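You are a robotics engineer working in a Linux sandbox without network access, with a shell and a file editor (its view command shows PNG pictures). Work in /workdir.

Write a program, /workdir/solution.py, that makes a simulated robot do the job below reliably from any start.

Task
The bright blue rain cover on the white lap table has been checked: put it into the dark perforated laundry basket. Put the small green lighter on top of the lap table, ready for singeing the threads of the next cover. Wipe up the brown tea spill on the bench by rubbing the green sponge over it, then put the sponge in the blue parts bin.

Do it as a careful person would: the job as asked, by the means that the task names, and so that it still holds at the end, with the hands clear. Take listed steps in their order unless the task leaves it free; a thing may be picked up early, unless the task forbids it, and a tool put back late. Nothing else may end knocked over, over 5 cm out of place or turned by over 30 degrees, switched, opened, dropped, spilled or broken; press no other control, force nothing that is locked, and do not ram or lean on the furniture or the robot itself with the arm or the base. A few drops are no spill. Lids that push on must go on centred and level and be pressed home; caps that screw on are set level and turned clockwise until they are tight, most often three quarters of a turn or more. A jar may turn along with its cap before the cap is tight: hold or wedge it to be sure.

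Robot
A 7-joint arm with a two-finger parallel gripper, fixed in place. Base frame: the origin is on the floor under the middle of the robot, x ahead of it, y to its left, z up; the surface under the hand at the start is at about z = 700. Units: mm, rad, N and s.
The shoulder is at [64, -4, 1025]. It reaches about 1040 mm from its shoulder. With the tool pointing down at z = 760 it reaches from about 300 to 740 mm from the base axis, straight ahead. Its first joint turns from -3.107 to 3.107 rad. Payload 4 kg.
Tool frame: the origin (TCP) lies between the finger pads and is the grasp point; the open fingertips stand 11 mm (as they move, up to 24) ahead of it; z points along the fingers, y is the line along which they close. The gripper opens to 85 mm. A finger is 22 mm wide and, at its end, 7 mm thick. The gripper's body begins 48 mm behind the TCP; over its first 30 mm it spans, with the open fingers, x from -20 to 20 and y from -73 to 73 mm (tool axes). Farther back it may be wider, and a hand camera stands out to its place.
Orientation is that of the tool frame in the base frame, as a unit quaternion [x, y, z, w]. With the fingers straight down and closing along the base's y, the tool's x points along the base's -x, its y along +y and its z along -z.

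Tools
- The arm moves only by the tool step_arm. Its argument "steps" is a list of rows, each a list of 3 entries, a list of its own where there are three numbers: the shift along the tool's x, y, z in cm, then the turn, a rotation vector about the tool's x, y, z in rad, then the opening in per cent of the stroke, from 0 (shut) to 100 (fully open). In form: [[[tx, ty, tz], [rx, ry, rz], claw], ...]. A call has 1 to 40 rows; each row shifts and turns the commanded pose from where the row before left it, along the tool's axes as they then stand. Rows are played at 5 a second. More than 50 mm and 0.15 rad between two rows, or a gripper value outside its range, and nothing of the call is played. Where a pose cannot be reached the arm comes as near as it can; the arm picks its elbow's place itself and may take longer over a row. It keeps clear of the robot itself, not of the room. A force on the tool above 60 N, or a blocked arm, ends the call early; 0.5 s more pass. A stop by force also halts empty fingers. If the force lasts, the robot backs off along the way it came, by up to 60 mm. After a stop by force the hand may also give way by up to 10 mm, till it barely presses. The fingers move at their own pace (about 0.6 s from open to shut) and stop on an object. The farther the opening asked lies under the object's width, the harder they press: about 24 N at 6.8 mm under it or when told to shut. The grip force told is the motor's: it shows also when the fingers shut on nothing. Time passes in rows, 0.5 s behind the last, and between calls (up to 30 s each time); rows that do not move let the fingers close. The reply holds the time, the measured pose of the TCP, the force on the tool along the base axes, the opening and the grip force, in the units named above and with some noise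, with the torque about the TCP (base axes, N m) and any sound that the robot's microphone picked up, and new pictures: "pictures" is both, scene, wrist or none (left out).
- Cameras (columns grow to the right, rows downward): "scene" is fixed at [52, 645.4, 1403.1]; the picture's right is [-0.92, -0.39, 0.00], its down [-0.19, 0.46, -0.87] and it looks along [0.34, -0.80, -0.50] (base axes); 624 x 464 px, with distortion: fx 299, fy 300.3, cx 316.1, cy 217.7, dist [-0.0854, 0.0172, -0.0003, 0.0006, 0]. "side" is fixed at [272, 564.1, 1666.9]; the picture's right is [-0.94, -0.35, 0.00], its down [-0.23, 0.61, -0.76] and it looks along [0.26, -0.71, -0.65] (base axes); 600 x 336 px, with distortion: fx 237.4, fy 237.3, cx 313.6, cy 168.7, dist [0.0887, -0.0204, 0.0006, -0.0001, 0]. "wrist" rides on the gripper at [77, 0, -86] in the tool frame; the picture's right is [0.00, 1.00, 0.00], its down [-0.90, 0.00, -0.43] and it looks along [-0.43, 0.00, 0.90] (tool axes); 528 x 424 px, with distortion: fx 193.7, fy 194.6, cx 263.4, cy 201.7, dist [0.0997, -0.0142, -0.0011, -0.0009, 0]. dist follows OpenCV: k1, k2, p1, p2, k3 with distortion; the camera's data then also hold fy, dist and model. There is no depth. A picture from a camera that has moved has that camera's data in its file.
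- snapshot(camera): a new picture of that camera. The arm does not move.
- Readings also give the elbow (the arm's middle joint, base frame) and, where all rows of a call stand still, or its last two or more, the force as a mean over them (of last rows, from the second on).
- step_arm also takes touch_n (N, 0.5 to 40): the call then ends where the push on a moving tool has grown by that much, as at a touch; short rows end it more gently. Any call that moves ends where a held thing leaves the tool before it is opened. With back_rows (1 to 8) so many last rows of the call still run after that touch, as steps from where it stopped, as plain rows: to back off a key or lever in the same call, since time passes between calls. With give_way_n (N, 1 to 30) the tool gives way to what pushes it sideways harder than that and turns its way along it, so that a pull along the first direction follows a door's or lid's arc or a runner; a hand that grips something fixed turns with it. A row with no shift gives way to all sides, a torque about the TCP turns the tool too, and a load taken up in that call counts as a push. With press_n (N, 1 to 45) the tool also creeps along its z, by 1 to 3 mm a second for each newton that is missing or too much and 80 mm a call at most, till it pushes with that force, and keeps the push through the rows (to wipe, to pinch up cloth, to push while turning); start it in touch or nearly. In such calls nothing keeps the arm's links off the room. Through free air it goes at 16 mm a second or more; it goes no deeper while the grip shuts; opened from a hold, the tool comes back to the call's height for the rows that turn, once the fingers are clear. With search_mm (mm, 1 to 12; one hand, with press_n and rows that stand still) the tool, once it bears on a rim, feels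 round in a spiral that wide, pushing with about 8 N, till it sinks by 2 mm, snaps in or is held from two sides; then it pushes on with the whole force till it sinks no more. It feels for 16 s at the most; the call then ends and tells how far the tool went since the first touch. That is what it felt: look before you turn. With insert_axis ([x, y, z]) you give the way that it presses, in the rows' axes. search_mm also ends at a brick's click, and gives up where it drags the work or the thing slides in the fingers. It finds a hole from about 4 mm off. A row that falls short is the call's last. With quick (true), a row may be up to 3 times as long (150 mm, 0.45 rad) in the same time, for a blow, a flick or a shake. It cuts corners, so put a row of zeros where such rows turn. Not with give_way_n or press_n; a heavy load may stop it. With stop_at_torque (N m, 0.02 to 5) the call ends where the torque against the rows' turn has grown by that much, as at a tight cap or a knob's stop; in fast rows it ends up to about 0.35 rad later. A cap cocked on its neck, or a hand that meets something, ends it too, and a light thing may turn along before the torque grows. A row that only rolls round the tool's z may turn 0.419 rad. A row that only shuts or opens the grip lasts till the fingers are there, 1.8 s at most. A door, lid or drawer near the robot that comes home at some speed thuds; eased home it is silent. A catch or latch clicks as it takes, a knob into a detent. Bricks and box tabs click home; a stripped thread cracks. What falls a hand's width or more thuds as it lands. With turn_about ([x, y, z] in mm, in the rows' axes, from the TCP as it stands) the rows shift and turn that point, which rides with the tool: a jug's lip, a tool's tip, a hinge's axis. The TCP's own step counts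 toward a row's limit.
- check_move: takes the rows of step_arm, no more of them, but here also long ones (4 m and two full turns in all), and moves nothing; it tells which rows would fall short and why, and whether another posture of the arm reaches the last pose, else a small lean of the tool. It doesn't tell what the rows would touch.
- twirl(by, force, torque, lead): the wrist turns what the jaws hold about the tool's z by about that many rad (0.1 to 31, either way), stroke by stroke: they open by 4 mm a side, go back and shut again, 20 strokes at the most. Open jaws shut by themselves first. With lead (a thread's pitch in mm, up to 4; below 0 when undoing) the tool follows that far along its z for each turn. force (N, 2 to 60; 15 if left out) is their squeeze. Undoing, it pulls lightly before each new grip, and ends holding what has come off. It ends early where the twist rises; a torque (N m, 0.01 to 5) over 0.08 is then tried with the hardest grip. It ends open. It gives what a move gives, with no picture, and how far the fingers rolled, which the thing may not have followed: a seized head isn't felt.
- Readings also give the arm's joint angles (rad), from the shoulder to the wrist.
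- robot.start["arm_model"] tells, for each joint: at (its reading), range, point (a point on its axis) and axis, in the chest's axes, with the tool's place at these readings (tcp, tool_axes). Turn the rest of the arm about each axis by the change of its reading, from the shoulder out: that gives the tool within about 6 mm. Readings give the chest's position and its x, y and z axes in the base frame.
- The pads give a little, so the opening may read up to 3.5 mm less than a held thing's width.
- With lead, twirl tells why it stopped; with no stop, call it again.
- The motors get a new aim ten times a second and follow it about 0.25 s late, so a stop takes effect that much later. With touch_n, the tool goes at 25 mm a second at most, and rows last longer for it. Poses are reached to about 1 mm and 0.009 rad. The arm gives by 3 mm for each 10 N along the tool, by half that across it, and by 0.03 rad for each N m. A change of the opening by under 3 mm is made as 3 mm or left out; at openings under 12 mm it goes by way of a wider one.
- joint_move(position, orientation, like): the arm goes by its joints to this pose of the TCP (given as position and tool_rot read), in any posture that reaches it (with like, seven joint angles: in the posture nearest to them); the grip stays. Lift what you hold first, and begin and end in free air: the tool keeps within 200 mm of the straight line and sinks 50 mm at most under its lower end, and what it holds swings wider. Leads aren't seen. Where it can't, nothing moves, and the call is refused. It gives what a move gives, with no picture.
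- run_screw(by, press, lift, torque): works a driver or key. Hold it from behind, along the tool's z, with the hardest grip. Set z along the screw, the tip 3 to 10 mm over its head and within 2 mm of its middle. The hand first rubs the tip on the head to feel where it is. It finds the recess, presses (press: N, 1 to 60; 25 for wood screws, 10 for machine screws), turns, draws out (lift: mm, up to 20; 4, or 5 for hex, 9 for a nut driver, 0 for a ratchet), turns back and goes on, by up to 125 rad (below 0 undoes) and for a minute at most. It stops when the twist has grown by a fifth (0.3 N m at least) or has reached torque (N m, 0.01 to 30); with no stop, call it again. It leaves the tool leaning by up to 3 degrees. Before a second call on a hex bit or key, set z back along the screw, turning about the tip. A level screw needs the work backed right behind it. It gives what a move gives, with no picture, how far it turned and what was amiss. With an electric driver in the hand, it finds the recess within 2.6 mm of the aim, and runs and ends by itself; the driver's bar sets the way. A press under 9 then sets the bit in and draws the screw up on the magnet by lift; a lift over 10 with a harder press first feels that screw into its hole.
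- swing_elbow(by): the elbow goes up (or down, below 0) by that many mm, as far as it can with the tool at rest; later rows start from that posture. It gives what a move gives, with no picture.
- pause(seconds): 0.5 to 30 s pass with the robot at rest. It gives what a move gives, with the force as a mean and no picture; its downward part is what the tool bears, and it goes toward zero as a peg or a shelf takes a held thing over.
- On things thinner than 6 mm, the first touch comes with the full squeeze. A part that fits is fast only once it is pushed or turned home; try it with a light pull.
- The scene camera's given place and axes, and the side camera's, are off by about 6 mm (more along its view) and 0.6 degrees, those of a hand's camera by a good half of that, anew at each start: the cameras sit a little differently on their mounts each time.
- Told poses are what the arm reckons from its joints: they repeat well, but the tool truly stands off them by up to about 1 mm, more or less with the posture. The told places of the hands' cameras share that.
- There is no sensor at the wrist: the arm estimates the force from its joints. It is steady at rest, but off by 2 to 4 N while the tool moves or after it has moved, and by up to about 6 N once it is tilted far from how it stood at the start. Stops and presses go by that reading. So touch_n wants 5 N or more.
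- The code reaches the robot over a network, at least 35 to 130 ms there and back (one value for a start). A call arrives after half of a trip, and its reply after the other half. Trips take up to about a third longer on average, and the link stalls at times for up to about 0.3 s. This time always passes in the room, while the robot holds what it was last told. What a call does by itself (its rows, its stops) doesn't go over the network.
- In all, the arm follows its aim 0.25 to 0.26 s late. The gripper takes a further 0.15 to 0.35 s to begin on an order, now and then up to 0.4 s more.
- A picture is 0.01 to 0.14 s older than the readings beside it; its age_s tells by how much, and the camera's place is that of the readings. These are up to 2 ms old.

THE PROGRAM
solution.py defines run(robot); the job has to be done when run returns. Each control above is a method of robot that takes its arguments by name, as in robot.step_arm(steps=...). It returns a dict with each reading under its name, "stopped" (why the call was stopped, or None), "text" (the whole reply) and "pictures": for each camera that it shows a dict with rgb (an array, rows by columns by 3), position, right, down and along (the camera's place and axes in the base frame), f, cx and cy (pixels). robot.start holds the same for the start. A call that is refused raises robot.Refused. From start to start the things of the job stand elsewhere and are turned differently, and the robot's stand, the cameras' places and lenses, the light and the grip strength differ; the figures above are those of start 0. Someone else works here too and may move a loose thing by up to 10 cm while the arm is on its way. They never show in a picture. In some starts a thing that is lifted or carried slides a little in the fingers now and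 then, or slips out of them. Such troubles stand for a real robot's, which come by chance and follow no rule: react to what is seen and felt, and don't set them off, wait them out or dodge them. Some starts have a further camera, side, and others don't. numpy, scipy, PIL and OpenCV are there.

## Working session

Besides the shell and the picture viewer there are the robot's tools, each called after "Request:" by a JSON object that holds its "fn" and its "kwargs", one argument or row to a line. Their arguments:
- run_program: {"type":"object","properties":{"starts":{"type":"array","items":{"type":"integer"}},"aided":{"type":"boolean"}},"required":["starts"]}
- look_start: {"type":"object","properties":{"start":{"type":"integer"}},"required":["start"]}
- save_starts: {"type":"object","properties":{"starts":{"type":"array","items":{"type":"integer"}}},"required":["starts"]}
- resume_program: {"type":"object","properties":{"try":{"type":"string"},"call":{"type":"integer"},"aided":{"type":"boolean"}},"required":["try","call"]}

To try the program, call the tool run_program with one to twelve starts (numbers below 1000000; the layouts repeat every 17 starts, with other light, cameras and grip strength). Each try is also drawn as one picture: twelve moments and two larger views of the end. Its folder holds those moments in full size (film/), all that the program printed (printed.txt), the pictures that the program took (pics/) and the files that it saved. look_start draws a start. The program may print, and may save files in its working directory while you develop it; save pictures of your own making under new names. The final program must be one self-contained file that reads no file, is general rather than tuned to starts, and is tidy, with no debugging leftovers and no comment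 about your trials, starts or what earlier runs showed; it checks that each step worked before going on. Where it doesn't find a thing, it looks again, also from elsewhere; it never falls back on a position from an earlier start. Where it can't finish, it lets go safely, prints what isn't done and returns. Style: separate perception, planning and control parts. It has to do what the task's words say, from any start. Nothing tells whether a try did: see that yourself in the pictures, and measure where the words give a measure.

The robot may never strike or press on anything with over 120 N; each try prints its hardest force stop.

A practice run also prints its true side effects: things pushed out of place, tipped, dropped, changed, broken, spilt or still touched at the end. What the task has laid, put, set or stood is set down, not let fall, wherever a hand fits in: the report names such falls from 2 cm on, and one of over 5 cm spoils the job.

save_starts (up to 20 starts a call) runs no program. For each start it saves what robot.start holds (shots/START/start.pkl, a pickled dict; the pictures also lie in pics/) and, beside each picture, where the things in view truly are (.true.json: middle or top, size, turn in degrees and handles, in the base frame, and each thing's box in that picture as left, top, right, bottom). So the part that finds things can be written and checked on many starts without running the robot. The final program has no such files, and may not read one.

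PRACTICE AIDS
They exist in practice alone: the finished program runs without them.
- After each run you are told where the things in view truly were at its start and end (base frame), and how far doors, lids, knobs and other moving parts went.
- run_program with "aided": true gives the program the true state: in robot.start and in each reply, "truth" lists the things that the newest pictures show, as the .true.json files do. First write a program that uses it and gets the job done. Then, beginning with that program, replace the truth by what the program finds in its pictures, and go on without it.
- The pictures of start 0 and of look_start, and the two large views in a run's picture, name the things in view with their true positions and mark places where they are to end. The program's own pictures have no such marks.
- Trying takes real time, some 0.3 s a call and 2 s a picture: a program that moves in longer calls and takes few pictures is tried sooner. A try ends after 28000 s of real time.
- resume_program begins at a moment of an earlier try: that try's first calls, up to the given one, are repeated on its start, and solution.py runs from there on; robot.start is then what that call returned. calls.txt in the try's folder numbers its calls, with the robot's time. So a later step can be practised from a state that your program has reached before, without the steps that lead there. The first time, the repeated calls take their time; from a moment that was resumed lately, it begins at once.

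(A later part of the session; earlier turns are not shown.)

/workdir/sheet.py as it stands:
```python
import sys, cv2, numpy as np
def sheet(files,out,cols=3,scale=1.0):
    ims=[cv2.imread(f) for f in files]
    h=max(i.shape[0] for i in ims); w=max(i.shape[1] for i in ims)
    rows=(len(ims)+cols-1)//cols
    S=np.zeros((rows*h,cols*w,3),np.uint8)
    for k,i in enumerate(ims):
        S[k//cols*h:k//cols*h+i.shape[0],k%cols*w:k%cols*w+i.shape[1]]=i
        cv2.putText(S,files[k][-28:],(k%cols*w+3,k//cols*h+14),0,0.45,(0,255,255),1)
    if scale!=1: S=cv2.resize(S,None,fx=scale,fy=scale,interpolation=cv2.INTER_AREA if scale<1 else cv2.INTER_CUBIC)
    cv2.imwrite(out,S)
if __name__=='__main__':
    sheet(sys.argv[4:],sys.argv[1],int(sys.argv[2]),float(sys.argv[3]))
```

View /workdir/v/a.png

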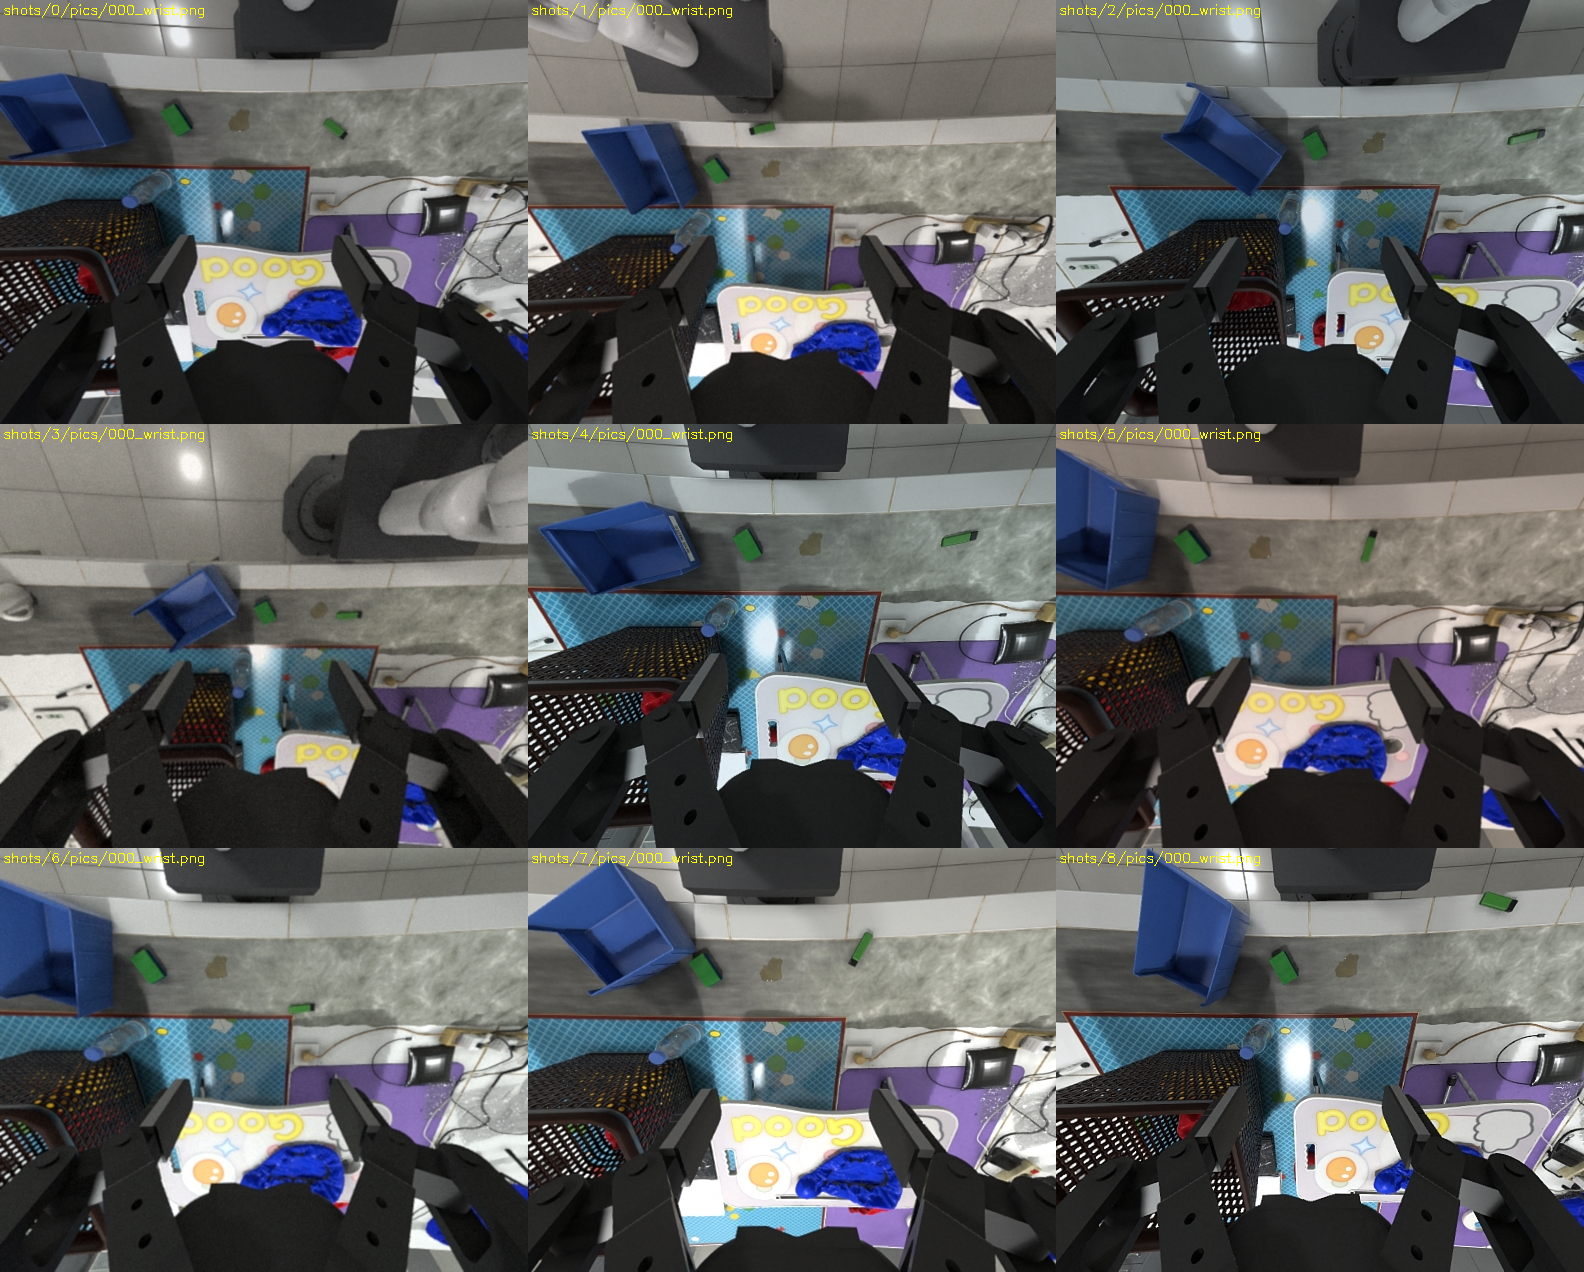

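View /workdir/v/b.png

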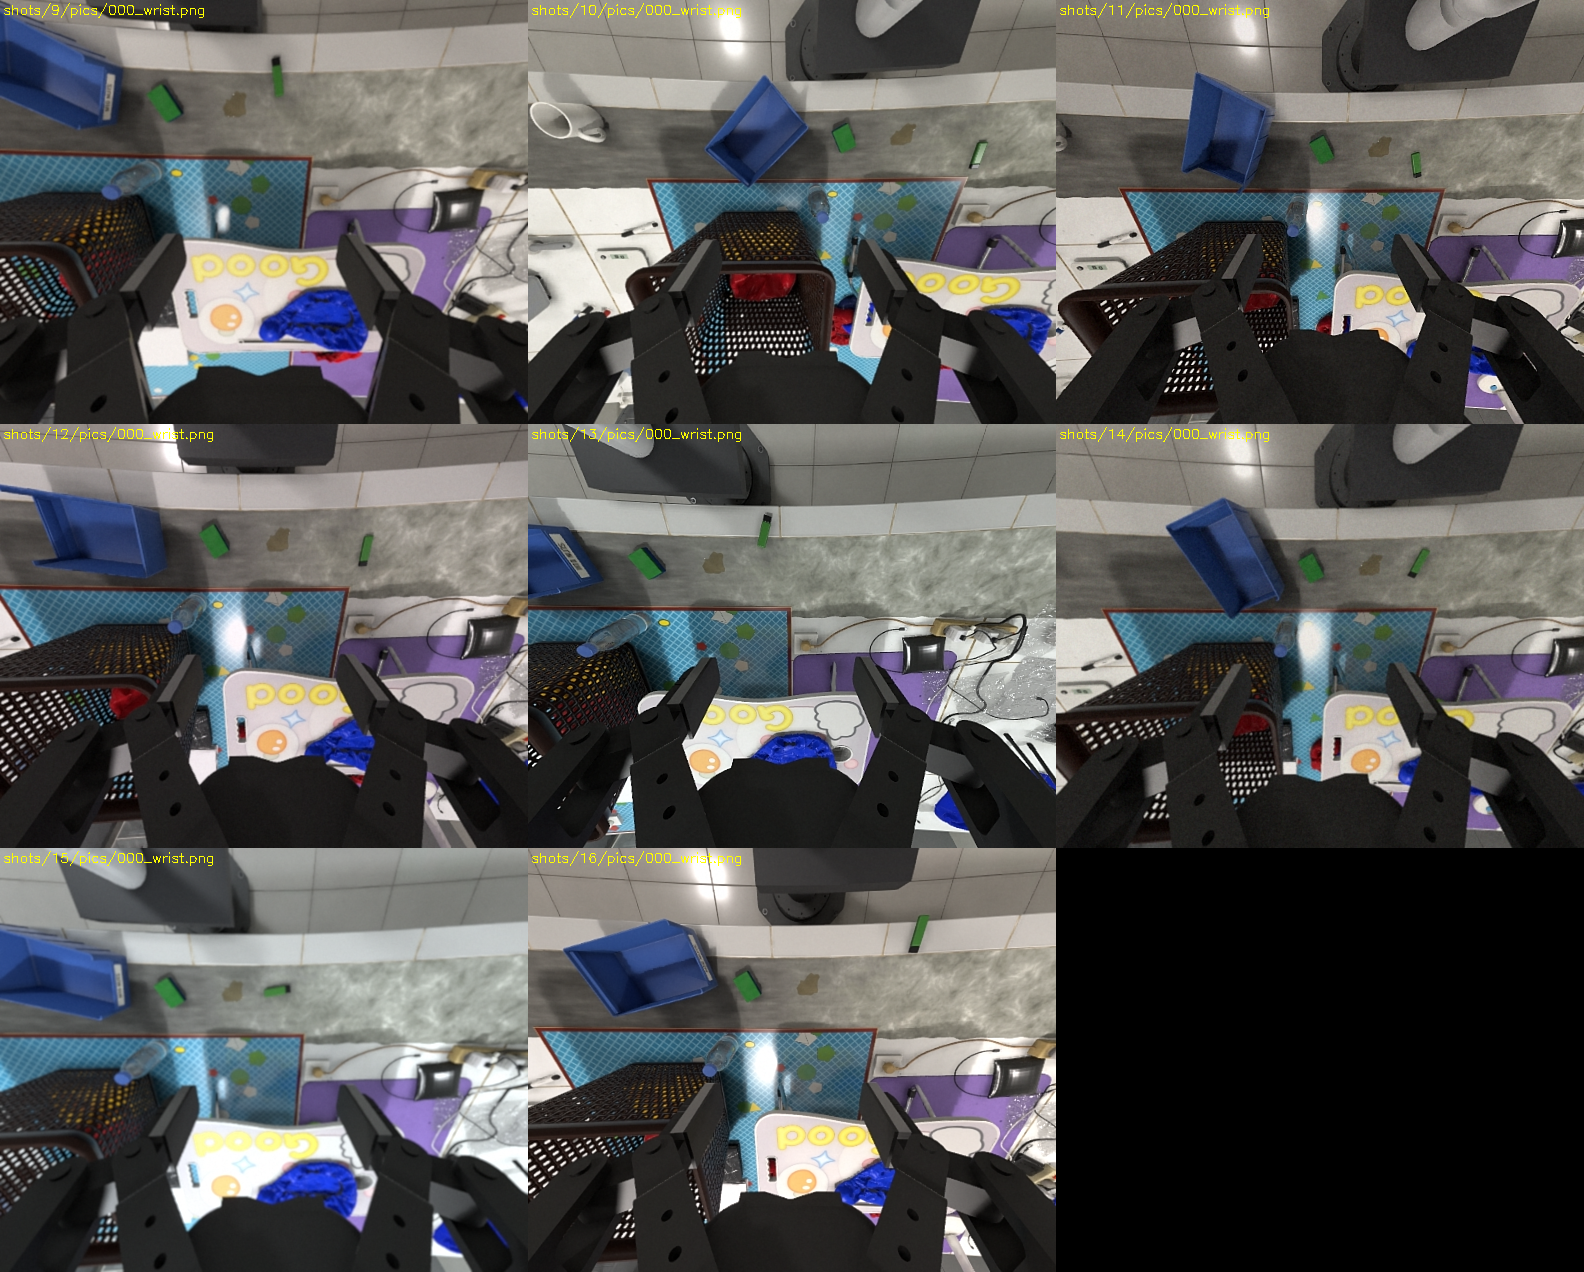

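View /workdir/v/c.png

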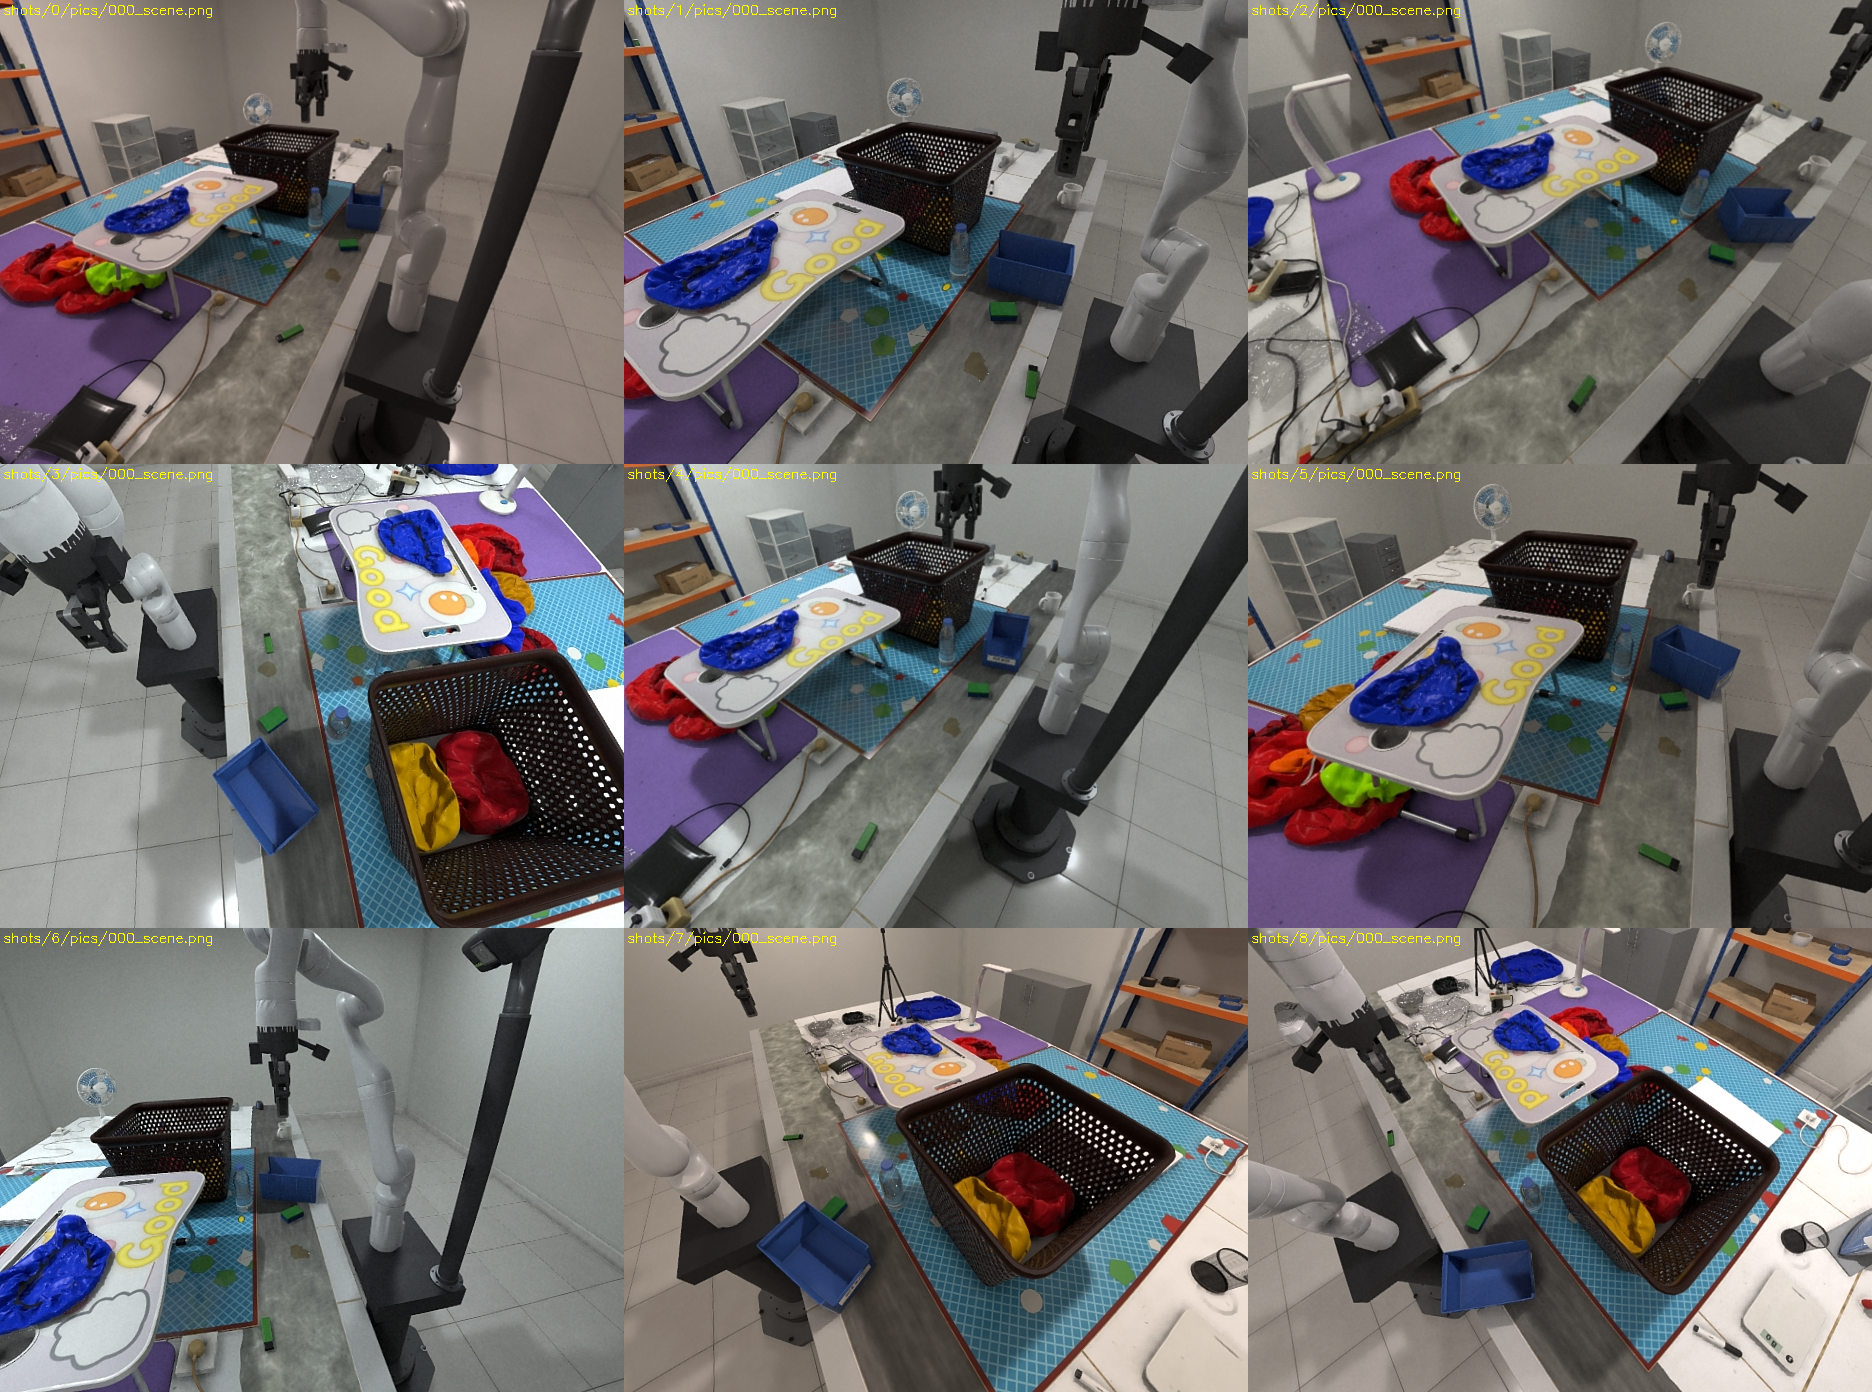

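```bash
cd /workdir; cat > crop.py <<'E'
import sys, cv2, numpy as np
# crop.py out scale cols file x0 y0 x1 y1 ...
out=sys.argv[1]; sc=float(sys.argv[2]); cols=int(sys.argv[3]); a=sys.argv[4:]
ims=[]
for i in range(0,len(a),5):
    im=cv2.imread(a[i]); x0,y0,x1,y1=map(int,a[i+1:i+5])
    c=im[y0:y1,x0:x1]; c=(255*(c/255.)**0.75).astype(np.uint8)
    ims.append(cv2.resize(c,None,fx=sc,fy=sc,interpolation=cv2.INTER_CUBIC))
h=max(i.shape[0] for i in ims); w=max(i.shape[1] for i in ims); rows=(len(ims)+cols-1)//cols
S=np.zeros((rows*h,cols*w,3),np.uint8)
for k,i in enumerate(ims): S[k//cols*h:k//cols*h+i.shape[0],k%cols*w:k%cols*w+i.shape[1]]=i
cv2.imwrite(out,S)
E
python3 crop.py v/a.png 2.5 3 shots/1/pics/000_scene.png 400 0 600 200 shots/6/pics/000_scene.png 190 20 390 220 shots/5/pics/000_scene.png 70 130 270 330 shots/7/pics/000_scene.png 90 220 290 420 shots/3/pics/000_scene.png 170 220 370 420 shots/2/pics/000_scene.png 400 120 600 320
```

```text
(no output)
```

View /workdir/v/a.png

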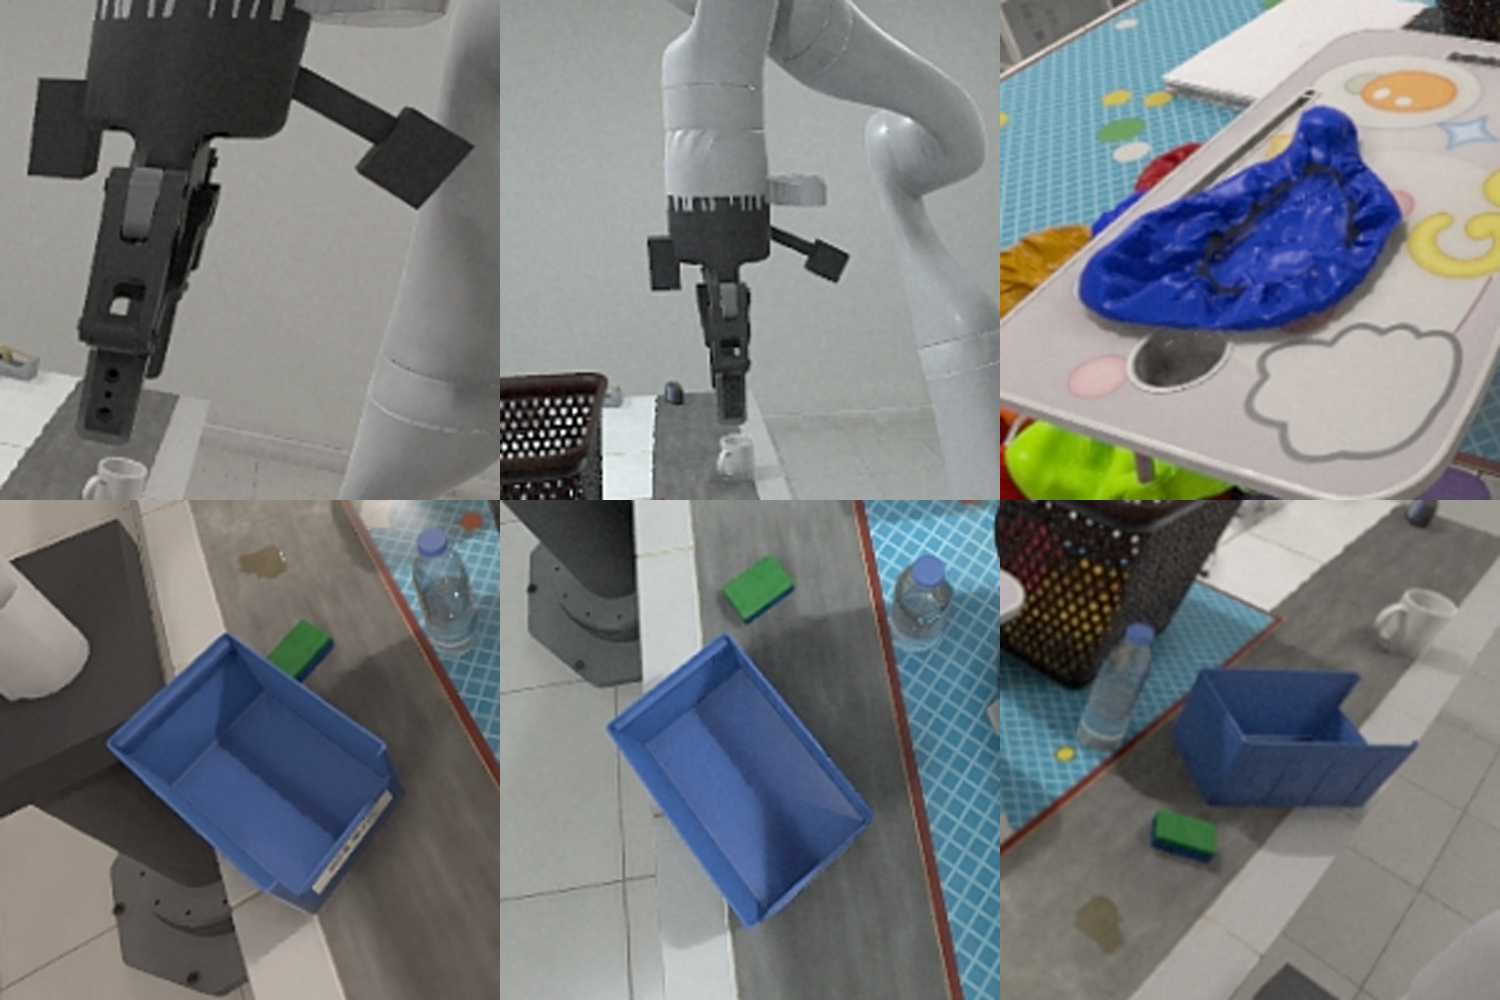

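```bash
cd /workdir; cat > devlib.py <<'E'
import numpy as np, pickle
from scipy.spatial.transform import Rotation as Rot
DOWN=np.diag([-1.,1,-1])
def Rz(a): return Rot.from_rotvec([0,0,a]).as_matrix()
def tool(yaw=0,tilt=0,tilt_dir=0):
    """yaw about vertical, then lean so that the fingers point toward tilt_dir"""
    ax=np.array([np.sin(tilt_dir),-np.cos(tilt_dir),0])
    return Rot.from_rotvec(ax*tilt).as_matrix()@Rz(yaw)@DOWN
class Arm:
    def __init__(s,robot):
        s.r=robot; s.last=robot.start; s.sync(); s.grip=min(100,robot.start['gripper_width']/0.85); s.log=[]
    def sync(s):
        s.p=np.array(s.last['position'],float); s.R=Rot.from_quat(s.last['tool_rot']).as_matrix()
    def rows(s,way,step=45,turn=0.13):
        p,R=s.p,s.R; rows=[]
        for (p1,R1) in way:
            p1=np.array(p1,float)
            rv=Rot.from_matrix(R.T@R1).as_rotvec()
            n=int(max(1,np.ceil(np.linalg.norm(p1-p)/step),np.ceil(np.linalg.norm(rv)/turn)))
            d=(p1-p)/n
            for i in range(n):
                rows.append([list(R.T@d/10),list(rv/n),s.grip]); R=R@Rot.from_rotvec(rv/n).as_matrix()
            p,R=p1,R1
        return rows,p,R
    def go(s,p,R=None,step=45,tag='',**kw):
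        return s.path([(p,s.R if R is None else R)],step,tag,**kw)
    def path(s,way,step=45,tag='',**kw):
        rows,p,R=s.rows(way,step)
        rows=[[[float(x) for x in a],[float(x) for x in b],float(c)] for a,b,c in rows]
        for i in range(0,len(rows),40):
            s.last=s.r.step_arm(steps=rows[i:i+40],**kw)
            if s.last['stopped']: break
        s.p,s.R=p,R
        e=np.array(s.last['position'])-p; er=Rot.from_matrix(R.T@Rot.from_quat(s.last['tool_rot']).as_matrix()).as_rotvec()
        print(tag,'t',s.last['clock'],'pos',s.last['position'],'err',e.round(1),er.round(3),'F',s.last['force'],'w',s.last['gripper_width'],s.last['gripper_force'],'q',s.last['joint angles'],'stop',s.last['stopped'])
        extra=[l for l in s.last['text'].split('\n') if l.split(':')[0] not in('clock','position','tool_rot','force','torque','gripper_width','gripper_force','joint angles','elbow','chest position','chest axes')]
        if extra: print('    ',extra)
        if s.last['stopped']: s.sync()
        return s.last
    def hand(s,g,n=4,**kw):
        s.grip=g
        s.last=s.r.step_arm(steps=[[[0,0,0],[0,0,0],g]]*n,**kw)
        print('hand',g,s.last['position'],s.last['gripper_width'],s.last['gripper_force'],s.last['force'],s.last['stopped'])
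        return s.last
    def snap(s,cam='wrist'):
        r=s.r.snapshot(camera=cam); return r
def truth(r,name):
    for t in r.get('truth',[]) if isinstance(r.get('truth',[]),list) else r['truth']['things']:
        if name in t['name']: return t
E
cat > solution.py <<'E'
import sys, os
print(os.getcwd(), os.listdir('.'))
sys.path.insert(0,'/workdir')
from devlib import *
def run(robot):
    print(type(robot.start.get('truth')), robot.start.get('truth'))
    print([m for m in dir(robot) if not m.startswith('_')])
    a=Arm(robot)
    a.go([450,0,1250],tool(0,0.5,0),tag='v1'); r=a.snap(); print(r.keys(), r['text'])
    a.go([620,50,1200],tool(np.pi*0,0.6,0),tag='v2',pictures='wrist')
    a.go([520,-400,1250],tool(-0.7,0.6,-0.7),tag='v3',pictures='wrist')
    a.go([620,-500,1200],tool(-0.7,0.5,-0.7),tag='v4',pictures='wrist')
    a.go([400,-350,1100],tool(0,0,0),tag='v5',pictures='wrist')
    a.go([380,-330,900],tool(0,0,0),tag='v5')
    a.go([380,-170,850],tool(0,0,0),tag='v6',pictures='wrist')
    a.hand(0,pictures='wrist')
    rows,_,_=a.rows([([900,0,1000],tool())],step=100)
    print(robot.check_move(steps=[[[float(x) for x in r[0]],[float(x) for x in r[1]],r[2]] for r in rows]))
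E
```

```text
(no output)
```

Request:
{"fn": "run_program", "kwargs": {
  "starts": [0],
  "aided": true
}}

```text
start 0: the program ran to its end; ended at 17 s after 10 calls; force stops 0; side effects: none; picture: runs/002_start0/film.png
truly, at the start (base frame, mm): bright blue rain cover middle [844.0, 83.0, 960.0], its own corners (two of the hem, then the upper outer ends) [[759.0, 169.0, 967.0], [753.0, 32.0, 959.0], [904.0, -70.0, 971.0], [949.0, 197.0, 959.0]], the middle of its top edge [933.0, 67.0, 953.0], 90% lying open; laundry basket middle [770.0, -615.0, 874.0], turned -90.0 degrees; thread lighter middle [350.0, 143.0, 706.0], turned -124.0 degrees; lap table top top [780.0, -20.0, 950.0], turned -90.0 degrees; scouring sponge middle [330.0, -330.0, 713.0]; parts bin middle [336.0, -597.0, 762.0], turned 11.0 degrees
truly, at the end (base frame, mm): bright blue rain cover middle [844.0, 83.0, 960.0], its own corners (two of the hem, then the upper outer ends) [[759.0, 169.0, 967.0], [753.0, 32.0, 959.0], [904.0, -70.0, 971.0], [949.0, 197.0, 959.0]], the middle of its top edge [933.0, 67.0, 953.0], 90% lying open; laundry basket middle [770.0, -615.0, 874.0], turned -90.0 degrees; thread lighter middle [350.0, 143.0, 706.0], turned -124.0 degrees; lap table top top [780.0, -20.0, 950.0], turned -90.0 degrees; scouring sponge middle [330.0, -330.0, 713.0]; parts bin middle [336.0, -597.0, 762.0], turned 11.0 degrees; mains plug middle [600.0, 135.0, 725.0], turned -90.0 degrees; bottle cap middle [508.0, -408.0, 891.0], turned 110.0 degrees; water bottle middle [508.0, -408.0, 799.0], turned 110.0 degrees
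0.1 q [-2.869, -0.478, -1.709, 2.15, -0.663, 0.941, -1.522] stop None
     ["joints allow a turn about the tool's z of: [2.094, -4.887]"]
v6 t 14.7 pos [293.5, -56.7, 855.5] err [-86.5 113.3   5.5] [ 0.062 -0.078 -0.09 ] F [0.9, -1.4, 0.2] w 85.1 0.1 q [-2.29, -0.52, -1.634, 2.473, -0.857, 0.714, -1.745] stop None
     ["joints allow a turn about the tool's z of: [2.094, -5.585]"]
hand 0 [293.7, -56.9, 855.7] 0.0 19.1 [0.9, -1.6, 0.1] None
{'stopped': None, 'text': 'would fall short: row 6 (row 6: joint 7 at its end (1 is at the shoulder); short by 65.0 mm and 0.0 rad; no clear posture reaches the last pose from here; it does with the tool turned by [0.401, -0.332, 0.052] rad about the base axes)', 'would fall short': 'row 6 (row 6: joint 7 at its end (1 is at the shoulder); short by 65.0 mm and 0.0 rad; no clear posture reaches the last pose from here; it does with the tool turned by [0.401, -0.332, 0.052] rad about the base axes)', 'truth': [{'name': 'bright blue rain cover', 'centre': [844.0, 83.0, 960.0], 'corners': [[949.0, 197.0, 959.0], [773.0, 185.0, 956.0], [748.0, 39.0, 958.0], [898.0, -77.0, 972.0]], 'top_z': 986.0, 'own_corners': [[759.0, 169.0, 967.0], [753.0, 32.0, 959.0], [904.0, -70.0, 971.0], [949.0, 197.0, 959.0]], 'lies_open': 0.9, 'neck': [933.0, 67.0, 953.0]}, {'name': 'laundry basket', 'centre': [770.0, -615.0, 874.0], 'size': [422.0, 442.0, 340.0], 'yaw': -90.0, 'tilt': 0, 'foot_top_z': [704.0, 1044.0]}, {'name': 'thread lighter', 'centre': [350.0, 143.0, 706.0], 'size': [81.0, 24.0, 12.0], 'yaw': -124.0, 'tilt': 0, 'foot_top_z': [700.0, 712.0]}, {'name': 'lap table top', 'top': [780.0, -20.0, 950.0], 'size': [400.0, 260.0], 'yaw': -90.0}, {'name': 'scouring sponge', 'centre': [330.0, -330.0, 713.0], 'corners': [[372.0, -334.0, 714.0], [350.0, -292.0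, 714.0], [288.0, -326.0, 714.0], [310.0, -368.0, 714.0]], 'top_z': 726.0}, {'name': 'parts bin', 'centre': [336.0, -597.0, 762.0], 'size': [150.0, 235.0, 125.0], 'yaw': 11.0, 'tilt': 0, 'foot_top_z': [700.0, 825.0], 'handles': [[357.0, -710.0, 765.0]]}, {'name': 'mains plug', 'centre': [600.0, 135.0, 725.0], 'size': [36.0, 36.0, 41.0], 'yaw': -90.0, 'tilt': 0, 'foot_top_z': [705.0, 745.0]}, {'name': 'bottle cap', 'centre': [508.0, -408.0, 891.0], 'size': [31.0, 31.0, 13.0], 'yaw': 110.0, 'tilt': 0, 'foot_top_z': [884.0, 897.0]}, {'name': 'water bottle', 'centre': [508.0, -408.0, 799.0], 'size': [62.0, 60.0, 190.0], 'yaw': 110.0, 'tilt': 0, 'foot_top_z': [704.0, 894.0]}], 'pictures': {}}
```

```bash
cd /workdir; cut -c1-330 runs/002_start0/printed.txt | head -40; ls runs/002_start0 runs/002_start0/pics; cat runs/002_start0/calls.txt | cut -c1-200; python3 sheet.py v/a.png 3 1 runs/002_start0/pics/*wrist.png
```

```text
/workdir/runs/002_start0 ['.link', 'solution.py', 'printed.txt', 'pics']
<class 'list'> [{'name': 'bright blue rain cover', 'centre': [844.0, 83.0, 960.0], 'corners': [[949.0, 197.0, 959.0], [773.0, 185.0, 956.0], [748.0, 39.0, 958.0], [898.0, -77.0, 972.0]], 'top_z': 986.0, 'own_corners': [[759.0, 169.0, 967.0], [753.0, 32.0, 959.0], [904.0, -70.0, 971.0], [949.0, 197.0, 959.0]], 'lies_open': 0.9, '
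['Refused', 'start']
v1 t 2.6 pos [449.6, 0.3, 1249.6] err [-0.4  0.3 -0.4] [0.004 0.005 0.001] F [1.2, -1.8, -1.4] w 85.1 0.0 q [-0.382, -0.147, -0.297, 1.449, -0.077, 1.339, -3.068] stop None
     ["joints allow a turn about the tool's z of: [0.0, -6.283]"]
dict_keys(['stopped', 'text', 'taken', 'truth', 'pictures']) taken
v2 t 5.8 pos [619.9, 50.0, 1199.4] err [-0.1  0.  -0.6] [0.003 0.005 0.001] F [1.7, -1.8, 0.1] w 85.1 0.1 q [-2.239, -0.358, -1.899, 1.312, -0.506, 1.127, -2.843] stop None
     ["joints allow a turn about the tool's z of: [0.524, -6.109]"]
v3 t 8.7 pos [532.8, -342.5, 1243.1] err [12.8 57.5 -6.9] [-0.047 -0.002 -0.075] F [0.9, -1.5, -1.0] w 85.1 0.0 q [-3.058, -0.567, -1.545, 1.096, -0.963, 1.477, -2.569] stop None
     ['out of reach, approached as far as the arm can: row 10 (row 10: joint 1 at its end (1 is at the shoulder); short by 18.0 mm and 0.017 rad)', "joints allow a turn about the tool's z of: [0.524, -5.585]"]
v4 t 9.4 pos [532.9, -342.1, 1243.0] err [-87.1 157.9  43. ] [-0.043 -0.102 -0.077] F [0.9, -1.5, -1.1] w 85.1 0.1 q [-3.056, -0.565, -1.546, 1.098, -0.962, 1.475, -2.571] stop None
     ['out of reach, approached as far as the arm can: row 1 (row 1: joint 1 at its end (1 is at the shoulder); short by 37.0 mm and 0.017 rad)', "joints allow a turn about the tool's z of: [0.524, -5.585]"]
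v5 t 11.6 pos [309.5, -219.3, 1117.1] err [-90.5 130.7  17.1] [ 0.062 -0.08  -0.092] F [-0.2, -1.7, 0.4] w 85.1 0.0 q [-2.529, -0.351, -1.29, 1.641, -0.398, 1.518, -1.801] stop None
     ["joints allow a turn about the tool's z of: [1.92, -6.283]"]
v5 t 13.2 pos [303.7, -212.9, 915.3] err [-76.3 117.1  15.3] [ 0.06  -0.078 -0.09 ] F [1.5, -0.9, 0.4] w 85.1 0.1 q [-2.869, -0.478, -1.709, 2.15, -0.663, 0.941, -1.522] stop None
     ["joints allow a turn about the tool's z of: [2.094, -4.887]"]
v6 t 14.7 pos [293.5, -56.7, 855.5] err [-86.5 113.3   5.5] [ 0.062 -0.078 -0.09 ] F [0.9, -1.4, 0.2] w 85.1 0.1 q [-2.29, -0.52, -1.634, 2.473, -0.857, 0.714, -1.745] stop None
     ["joints allow a turn about the tool's z of: [2.094, -5.585]"]
hand 0 [293.7, -56.9, 855.7] 0.0 19.1 [0.9, -1.6, 0.1] None
{'stopped': None, 'text': 'would fall short: row 6 (row 6: joint 7 at its end (1 is at the shoulder); short by 65.0 mm and 0.0 rad; no clear posture reaches the last pose from here; it does with the tool turned by [0.401, -0.332, 0.052] rad about the base axes)', 'would fall short': 'row 6 (row 6: joint 7 at its end (1 is at the
runs/002_start0:
calls.txt
film
film.png
pics
printed.txt
solution.py

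runs/002_start0/pics:
000_scene.json
000_scene.png
000_side.json
000_side.png
000_wrist.json
000_wrist.png
002_wrist.json
002_wrist.png
003_wrist.json
003_wrist.png
005_wrist.json
005_wrist.png
006_wrist.json
006_wrist.png
007_wrist.json
007_wrist.png
010_wrist.json
010_wrist.png
011_wrist.json
011_wrist.png
1 2.6 s step_arm
2 2.7 s snapshot
3 5.8 s step_arm
4 8.7 s step_arm
5 9.4 s step_arm
6 11.6 s step_arm
7 13.2 s step_arm
8 14.7 s step_arm
9 17.1 s step_arm
10 17.2 s check_move
```

View /workdir/v/a.png

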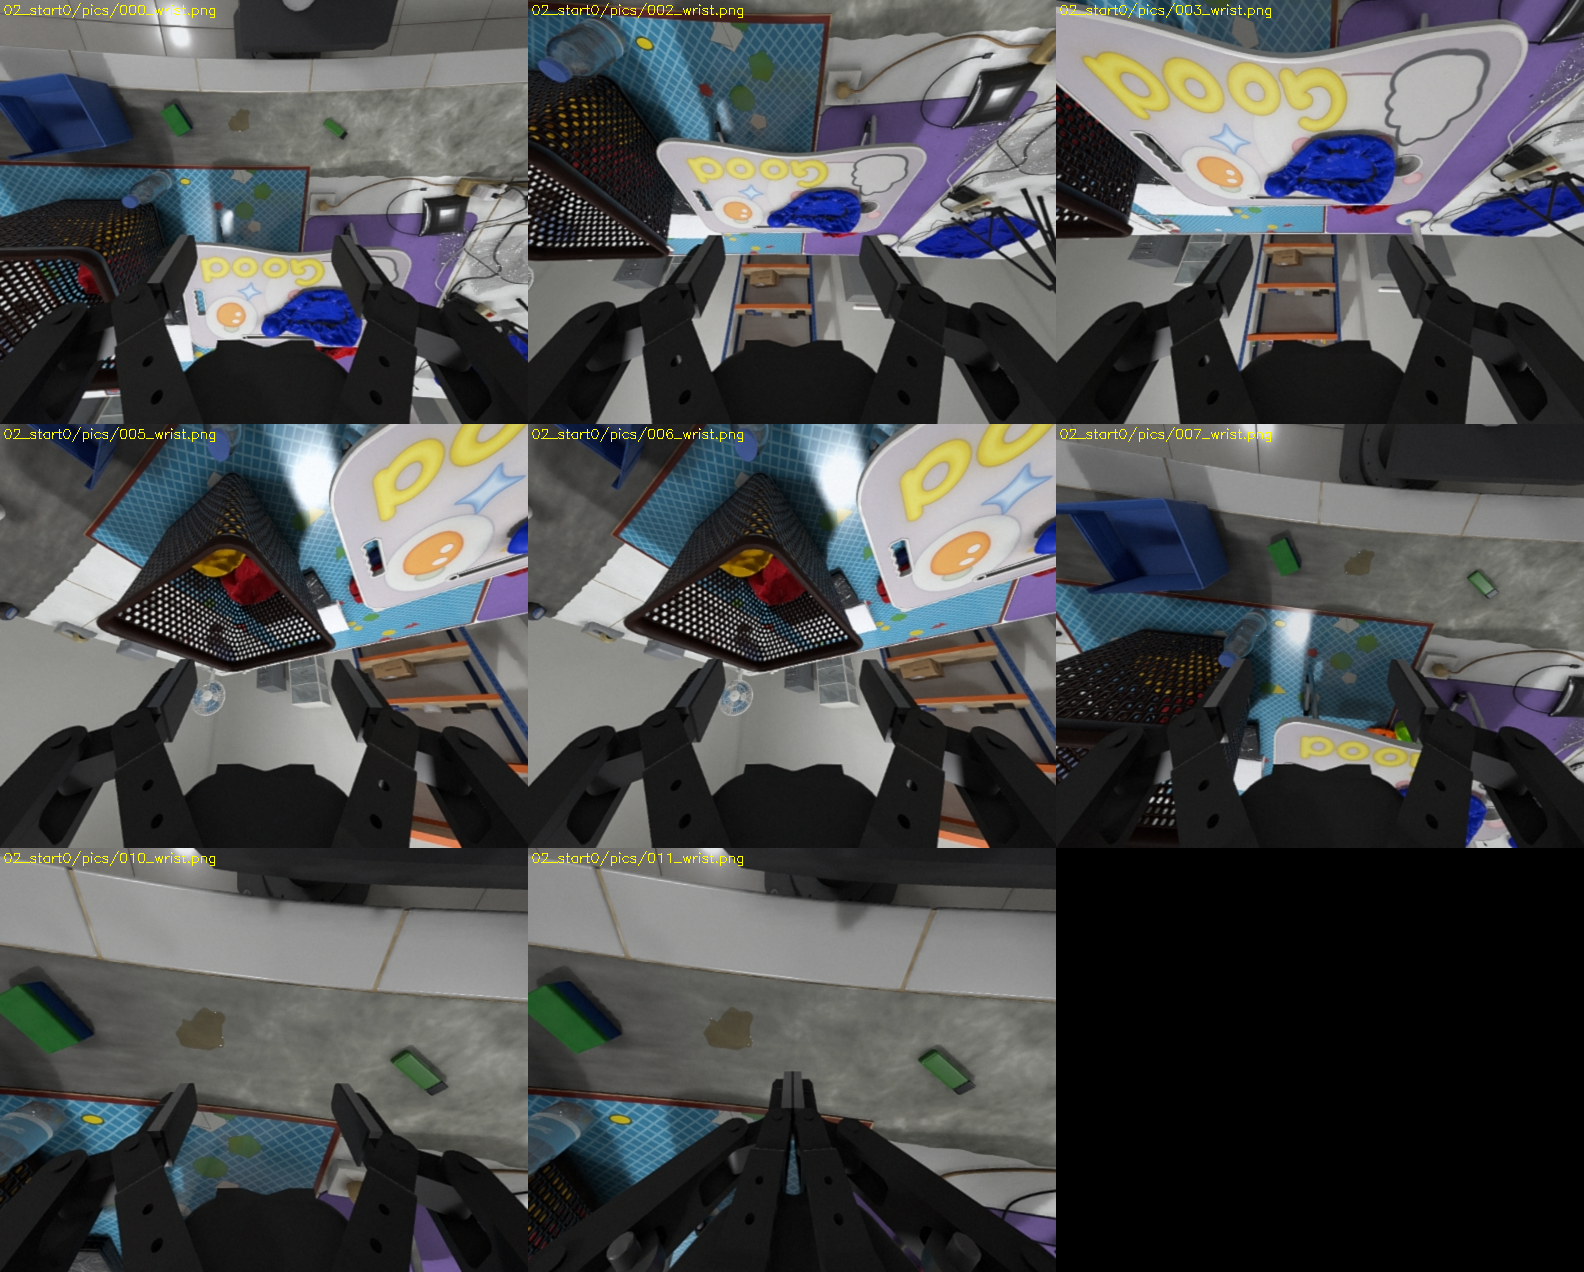

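```bash
cd /workdir; cat >> devlib.py <<'E'

def skew(a): return np.array([[0,-a[2],a[1]],[a[2],0,-a[0]],[-a[1],a[0],0]])
class Kin:
    def __init__(s,start):
        m=start['arm_model']; o=np.array(start['chest position']); A=np.array(start['chest axes']).T
        s.at=np.array(m['at']); s.lo,s.hi=np.array(m['range']).T
        s.pt=np.array(m['point'])@A.T+o; s.ax=np.array(m['axis'])@A.T; s.ax/=np.linalg.norm(s.ax,axis=1)[:,None]
        s.tcp=A@np.array(m['tcp'])+o; s.R0=Rot.from_matrix(A@np.array(m['tool_axes']).T).as_matrix()
        s.K=[skew(a) for a in s.ax]; s.K2=[k@k for k in s.K]
    def fk(s,q):
        R=np.eye(3); t=np.zeros(3); P=[];W=[]
        for i in range(7):
            P.append(R@s.pt[i]+t); W.append(R@s.ax[i]); d=q[i]-s.at[i]
            Ri=np.eye(3)+np.sin(d)*s.K[i]+(1-np.cos(d))*s.K2[i]
            t=t+R@(s.pt[i]-Ri@s.pt[i]); R=R@Ri
        return R@s.tcp+t,R@s.R0,np.array(P),np.array(W)
    def ik(s,p,R,q0=None,margin=0.05):
        p=np.array(p,float)
        if q0 is None:
            w=p-R[:,2]*310; az=np.arctan2(w[1],w[0]-60)
            q0=np.array([az,0.4,0,1.5,0,1.2,0.])
            R1=s.fk(q0)[1]; x=R1.T@R[:,0]; q0[6]=-np.arctan2(x[1],x[0])
        q=np.array(q0,float); free=[0,1,3,4,5,6]
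        for it in range(60):
            p1,R1,P,W=s.fk(q)
            e=np.r_[(p-p1)/300,Rot.from_matrix(R@R1.T).as_rotvec()]
            if np.abs(e).max()<5e-4: return q
            J=np.vstack([np.cross(W,p1-P).T/300,W.T])[:,free]
            dq=J.T@np.linalg.solve(J@J.T+2e-3*np.eye(6),e); dq*=min(1,0.5/np.abs(dq).max())
            q[free]+=dq; q=np.clip(q,s.lo+margin,s.hi-margin)
        return None
def az(p): return np.arctan2(p[1],p[0]-60)
def outtool(p,tilt=0,rel=0):
    a=az(p); return tool(a+np.pi+rel,tilt,a)
def jmove(a,K,p,R,tag=''):
    q=K.ik(p,R); print('like',None if q is None else q.round(2))
    a.last=a.r.joint_move(position=[float(x) for x in p],orientation=[float(x) for x in Rot.from_matrix(R).as_quat()],like=[float(x) for x in q])
    print(tag,a.last['text'].replace('\n',' | ')); a.p=np.array(p,float); a.R=R
E
cat > t1.py <<'E'
from devlib import *
import time
K=Kin(pickle.load(open('shots/0/start.pkl','rb')))
for s in (1,4,9):
    d=pickle.load(open(f'shots/{s}/start.pkl','rb')); print(K.fk(np.array(d['joint angles']))[0].round(1),d['position'])
print(K.fk(np.zeros(7))[2].round(1),K.fk(np.zeros(7))[:2])
for p in ([844,83,975],[780,83,975],[894,433,975],[830,420,975],[844,383,975],[770,-615,850],[720,-565,850],[720,-565,950],[820,-465,850],[780,-20,975],[830,330,975],[760,250,975],[248,181,725],[290,0,725],[250,0,725]):
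    out=[]
    for t in range(-20,75,5):
        q=K.ik(p,outtool(p,np.radians(t)))
        if q is not None: out.append((t,round(q[3],2)))
    print(p,[(a,float(b)) for a,b in out[:5]], out[-1] if out else None)
E
python3 t1.py
```

```text
[ 262.6  270.  1275.1] [262.2, 269.7, 1274.8]
[ 363.3   96.5 1234.7] [363.5, 96.4, 1234.5]
[ 399.7  227.4 1233.6] [400.5, 226.7, 1233.7]
[[ 5.9800e+01  2.0000e-01  8.9650e+02]
 [ 5.9900e+01 -5.2000e+00  1.0249e+03]
 [ 5.9800e+01 -1.1500e+01  1.2353e+03]
 [ 5.9800e+01 -5.2000e+00  1.4456e+03]
 [ 5.9700e+01  1.2000e+00  1.6541e+03]
 [ 5.9700e+01  1.4000e+00  1.7600e+03]
 [ 5.9800e+01  1.5000e+00  1.9275e+03]] (array([5.98101191e+01, 1.43086677e+00, 2.06951970e+03]), array([[-9.99999996e-01,  9.44756293e-06, -9.32099018e-05],
       [-9.43973272e-06, -9.99999996e-01, -8.40062360e-05],
       [-9.32106951e-05, -8.40053557e-05,  9.99999992e-01]]))
[844, 83, 975] [(20, 0.35), (25, 0.65), (30, 0.86), (35, 1.02), (40, 1.16)] (70, np.float64(1.67))
[780, 83, 975] [(10, 0.44), (15, 0.7), (20, 0.9), (25, 1.06), (30, 1.2)] (70, np.float64(1.89))
[894, 433, 975] [(50, 0.43), (55, 0.65), (60, 0.79), (65, 0.9), (70, 0.98)] (70, np.float64(0.98))
[830, 420, 975] [(35, 0.27), (40, 0.59), (45, 0.79), (50, 0.94), (55, 1.06)] (70, np.float64(1.3))
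[844, 383, 975] [(35, 0.35), (40, 0.63), (45, 0.82), (50, 0.97), (55, 1.08)] (70, np.float64(1.32))
[770, -615, 850] [(45, 0.38), (50, 0.6), (55, 0.74), (65, 0.92), (70, 0.97)] (70, np.float64(0.97))
[720, -565, 850] [(30, 0.41), (35, 0.66), (40, 0.84), (45, 0.97), (50, 1.08)] (70, np.float64(1.33))
[720, -565, 950] [(35, 0.48), (40, 0.72), (45, 0.88), (50, 1.02), (55, 1.13)] (70, np.float64(1.34))
[820, -465, 850] [(35, 0.44), (40, 0.67), (45, 0.83), (50, 0.96), (60, 1.13)] (70, np.float64(1.23))
[780, -20, 975] [(10, 0.49), (15, 0.73), (20, 0.92), (25, 1.08), (30, 1.22)] (70, np.float64(1.91))
[830, 330, 975] [(30, 0.45), (35, 0.7), (40, 0.89), (45, 1.03), (50, 1.15)] (70, np.float64(1.47))
[760, 250, 975] [(15, 0.55), (20, 0.78), (25, 0.96), (30, 1.11), (35, 1.24)] (70, np.float64(1.83))
[248, 181, 725] [(-20, 2.13), (-15, 2.22), (-10, 2.3), (-5, 2.39), (0, 2.47)] (0, np.float64(2.47))
[290, 0, 725] [(-20, 2.23), (-15, 2.32), (-10, 2.4)] (-10, np.float64(2.4))
[250, 0, 725] [(-20, 2.36), (-15, 2.44)] (-15, np.float64(2.44))
```

```bash
cd /workdir; cat > solution.py <<'E'
import sys, os
sys.path.insert(0,'/workdir')
from devlib import *
def run(robot):
    a=Arm(robot); K=Kin(robot.start)
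    c=truth(robot.start,'cover'); b=truth(robot.start,'basket'); bc=np.array(b['centre']); cc=np.array(c['centre'])
    p=np.array([450,0,1230.]); jmove(a,K,p,outtool(p,0.6)); a.snap()
    for ang in (0.5,-0.7):
        p=np.array([60+450*np.cos(ang),450*np.sin(ang),1230.]); a.go(p,outtool(p,0.7),tag='v',pictures='wrist')
    p=np.array([60+700*np.cos(ang),700*np.sin(ang),1200.]); a.go(p,outtool(p,0.7),tag='v',pictures='wrist')
    p=np.array([60+780*np.cos(ang),780*np.sin(ang),1150.]); a.go(p,outtool(p,0.7),tag='v',pictures='wrist')
    p=np.array([650,-200,1180.]); a.go(p,outtool(p,0.6),tag='v',pictures='wrist')
    g=np.array([cc[0]-45,cc[1]+10,950.]); R=outtool(g,0.6)
    a.go(g+[0,0,170]-R[:,2]*40,R,tag='above',pictures='wrist')
    a.grip=70
    a.go(g+[0,0,70],R,tag='above',pictures='wrist')
    a.go(g+[0,0,0],R,tag='touch',touch_n=6,pictures='both')
    a.go(a.p+[0,0,4],tag='up')
    a.hand(0,pictures='both')
    a.go(a.p+[0,0,100],step=20,tag='lift',pictures='both'); print(truth(a.last,'cover'))
    a.go(a.p+[-80,0,220],step=20,tag='lift',pictures='both'); print(truth(a.last,'cover'))
    a.snap('side')
E
```

```text
(no output)
```

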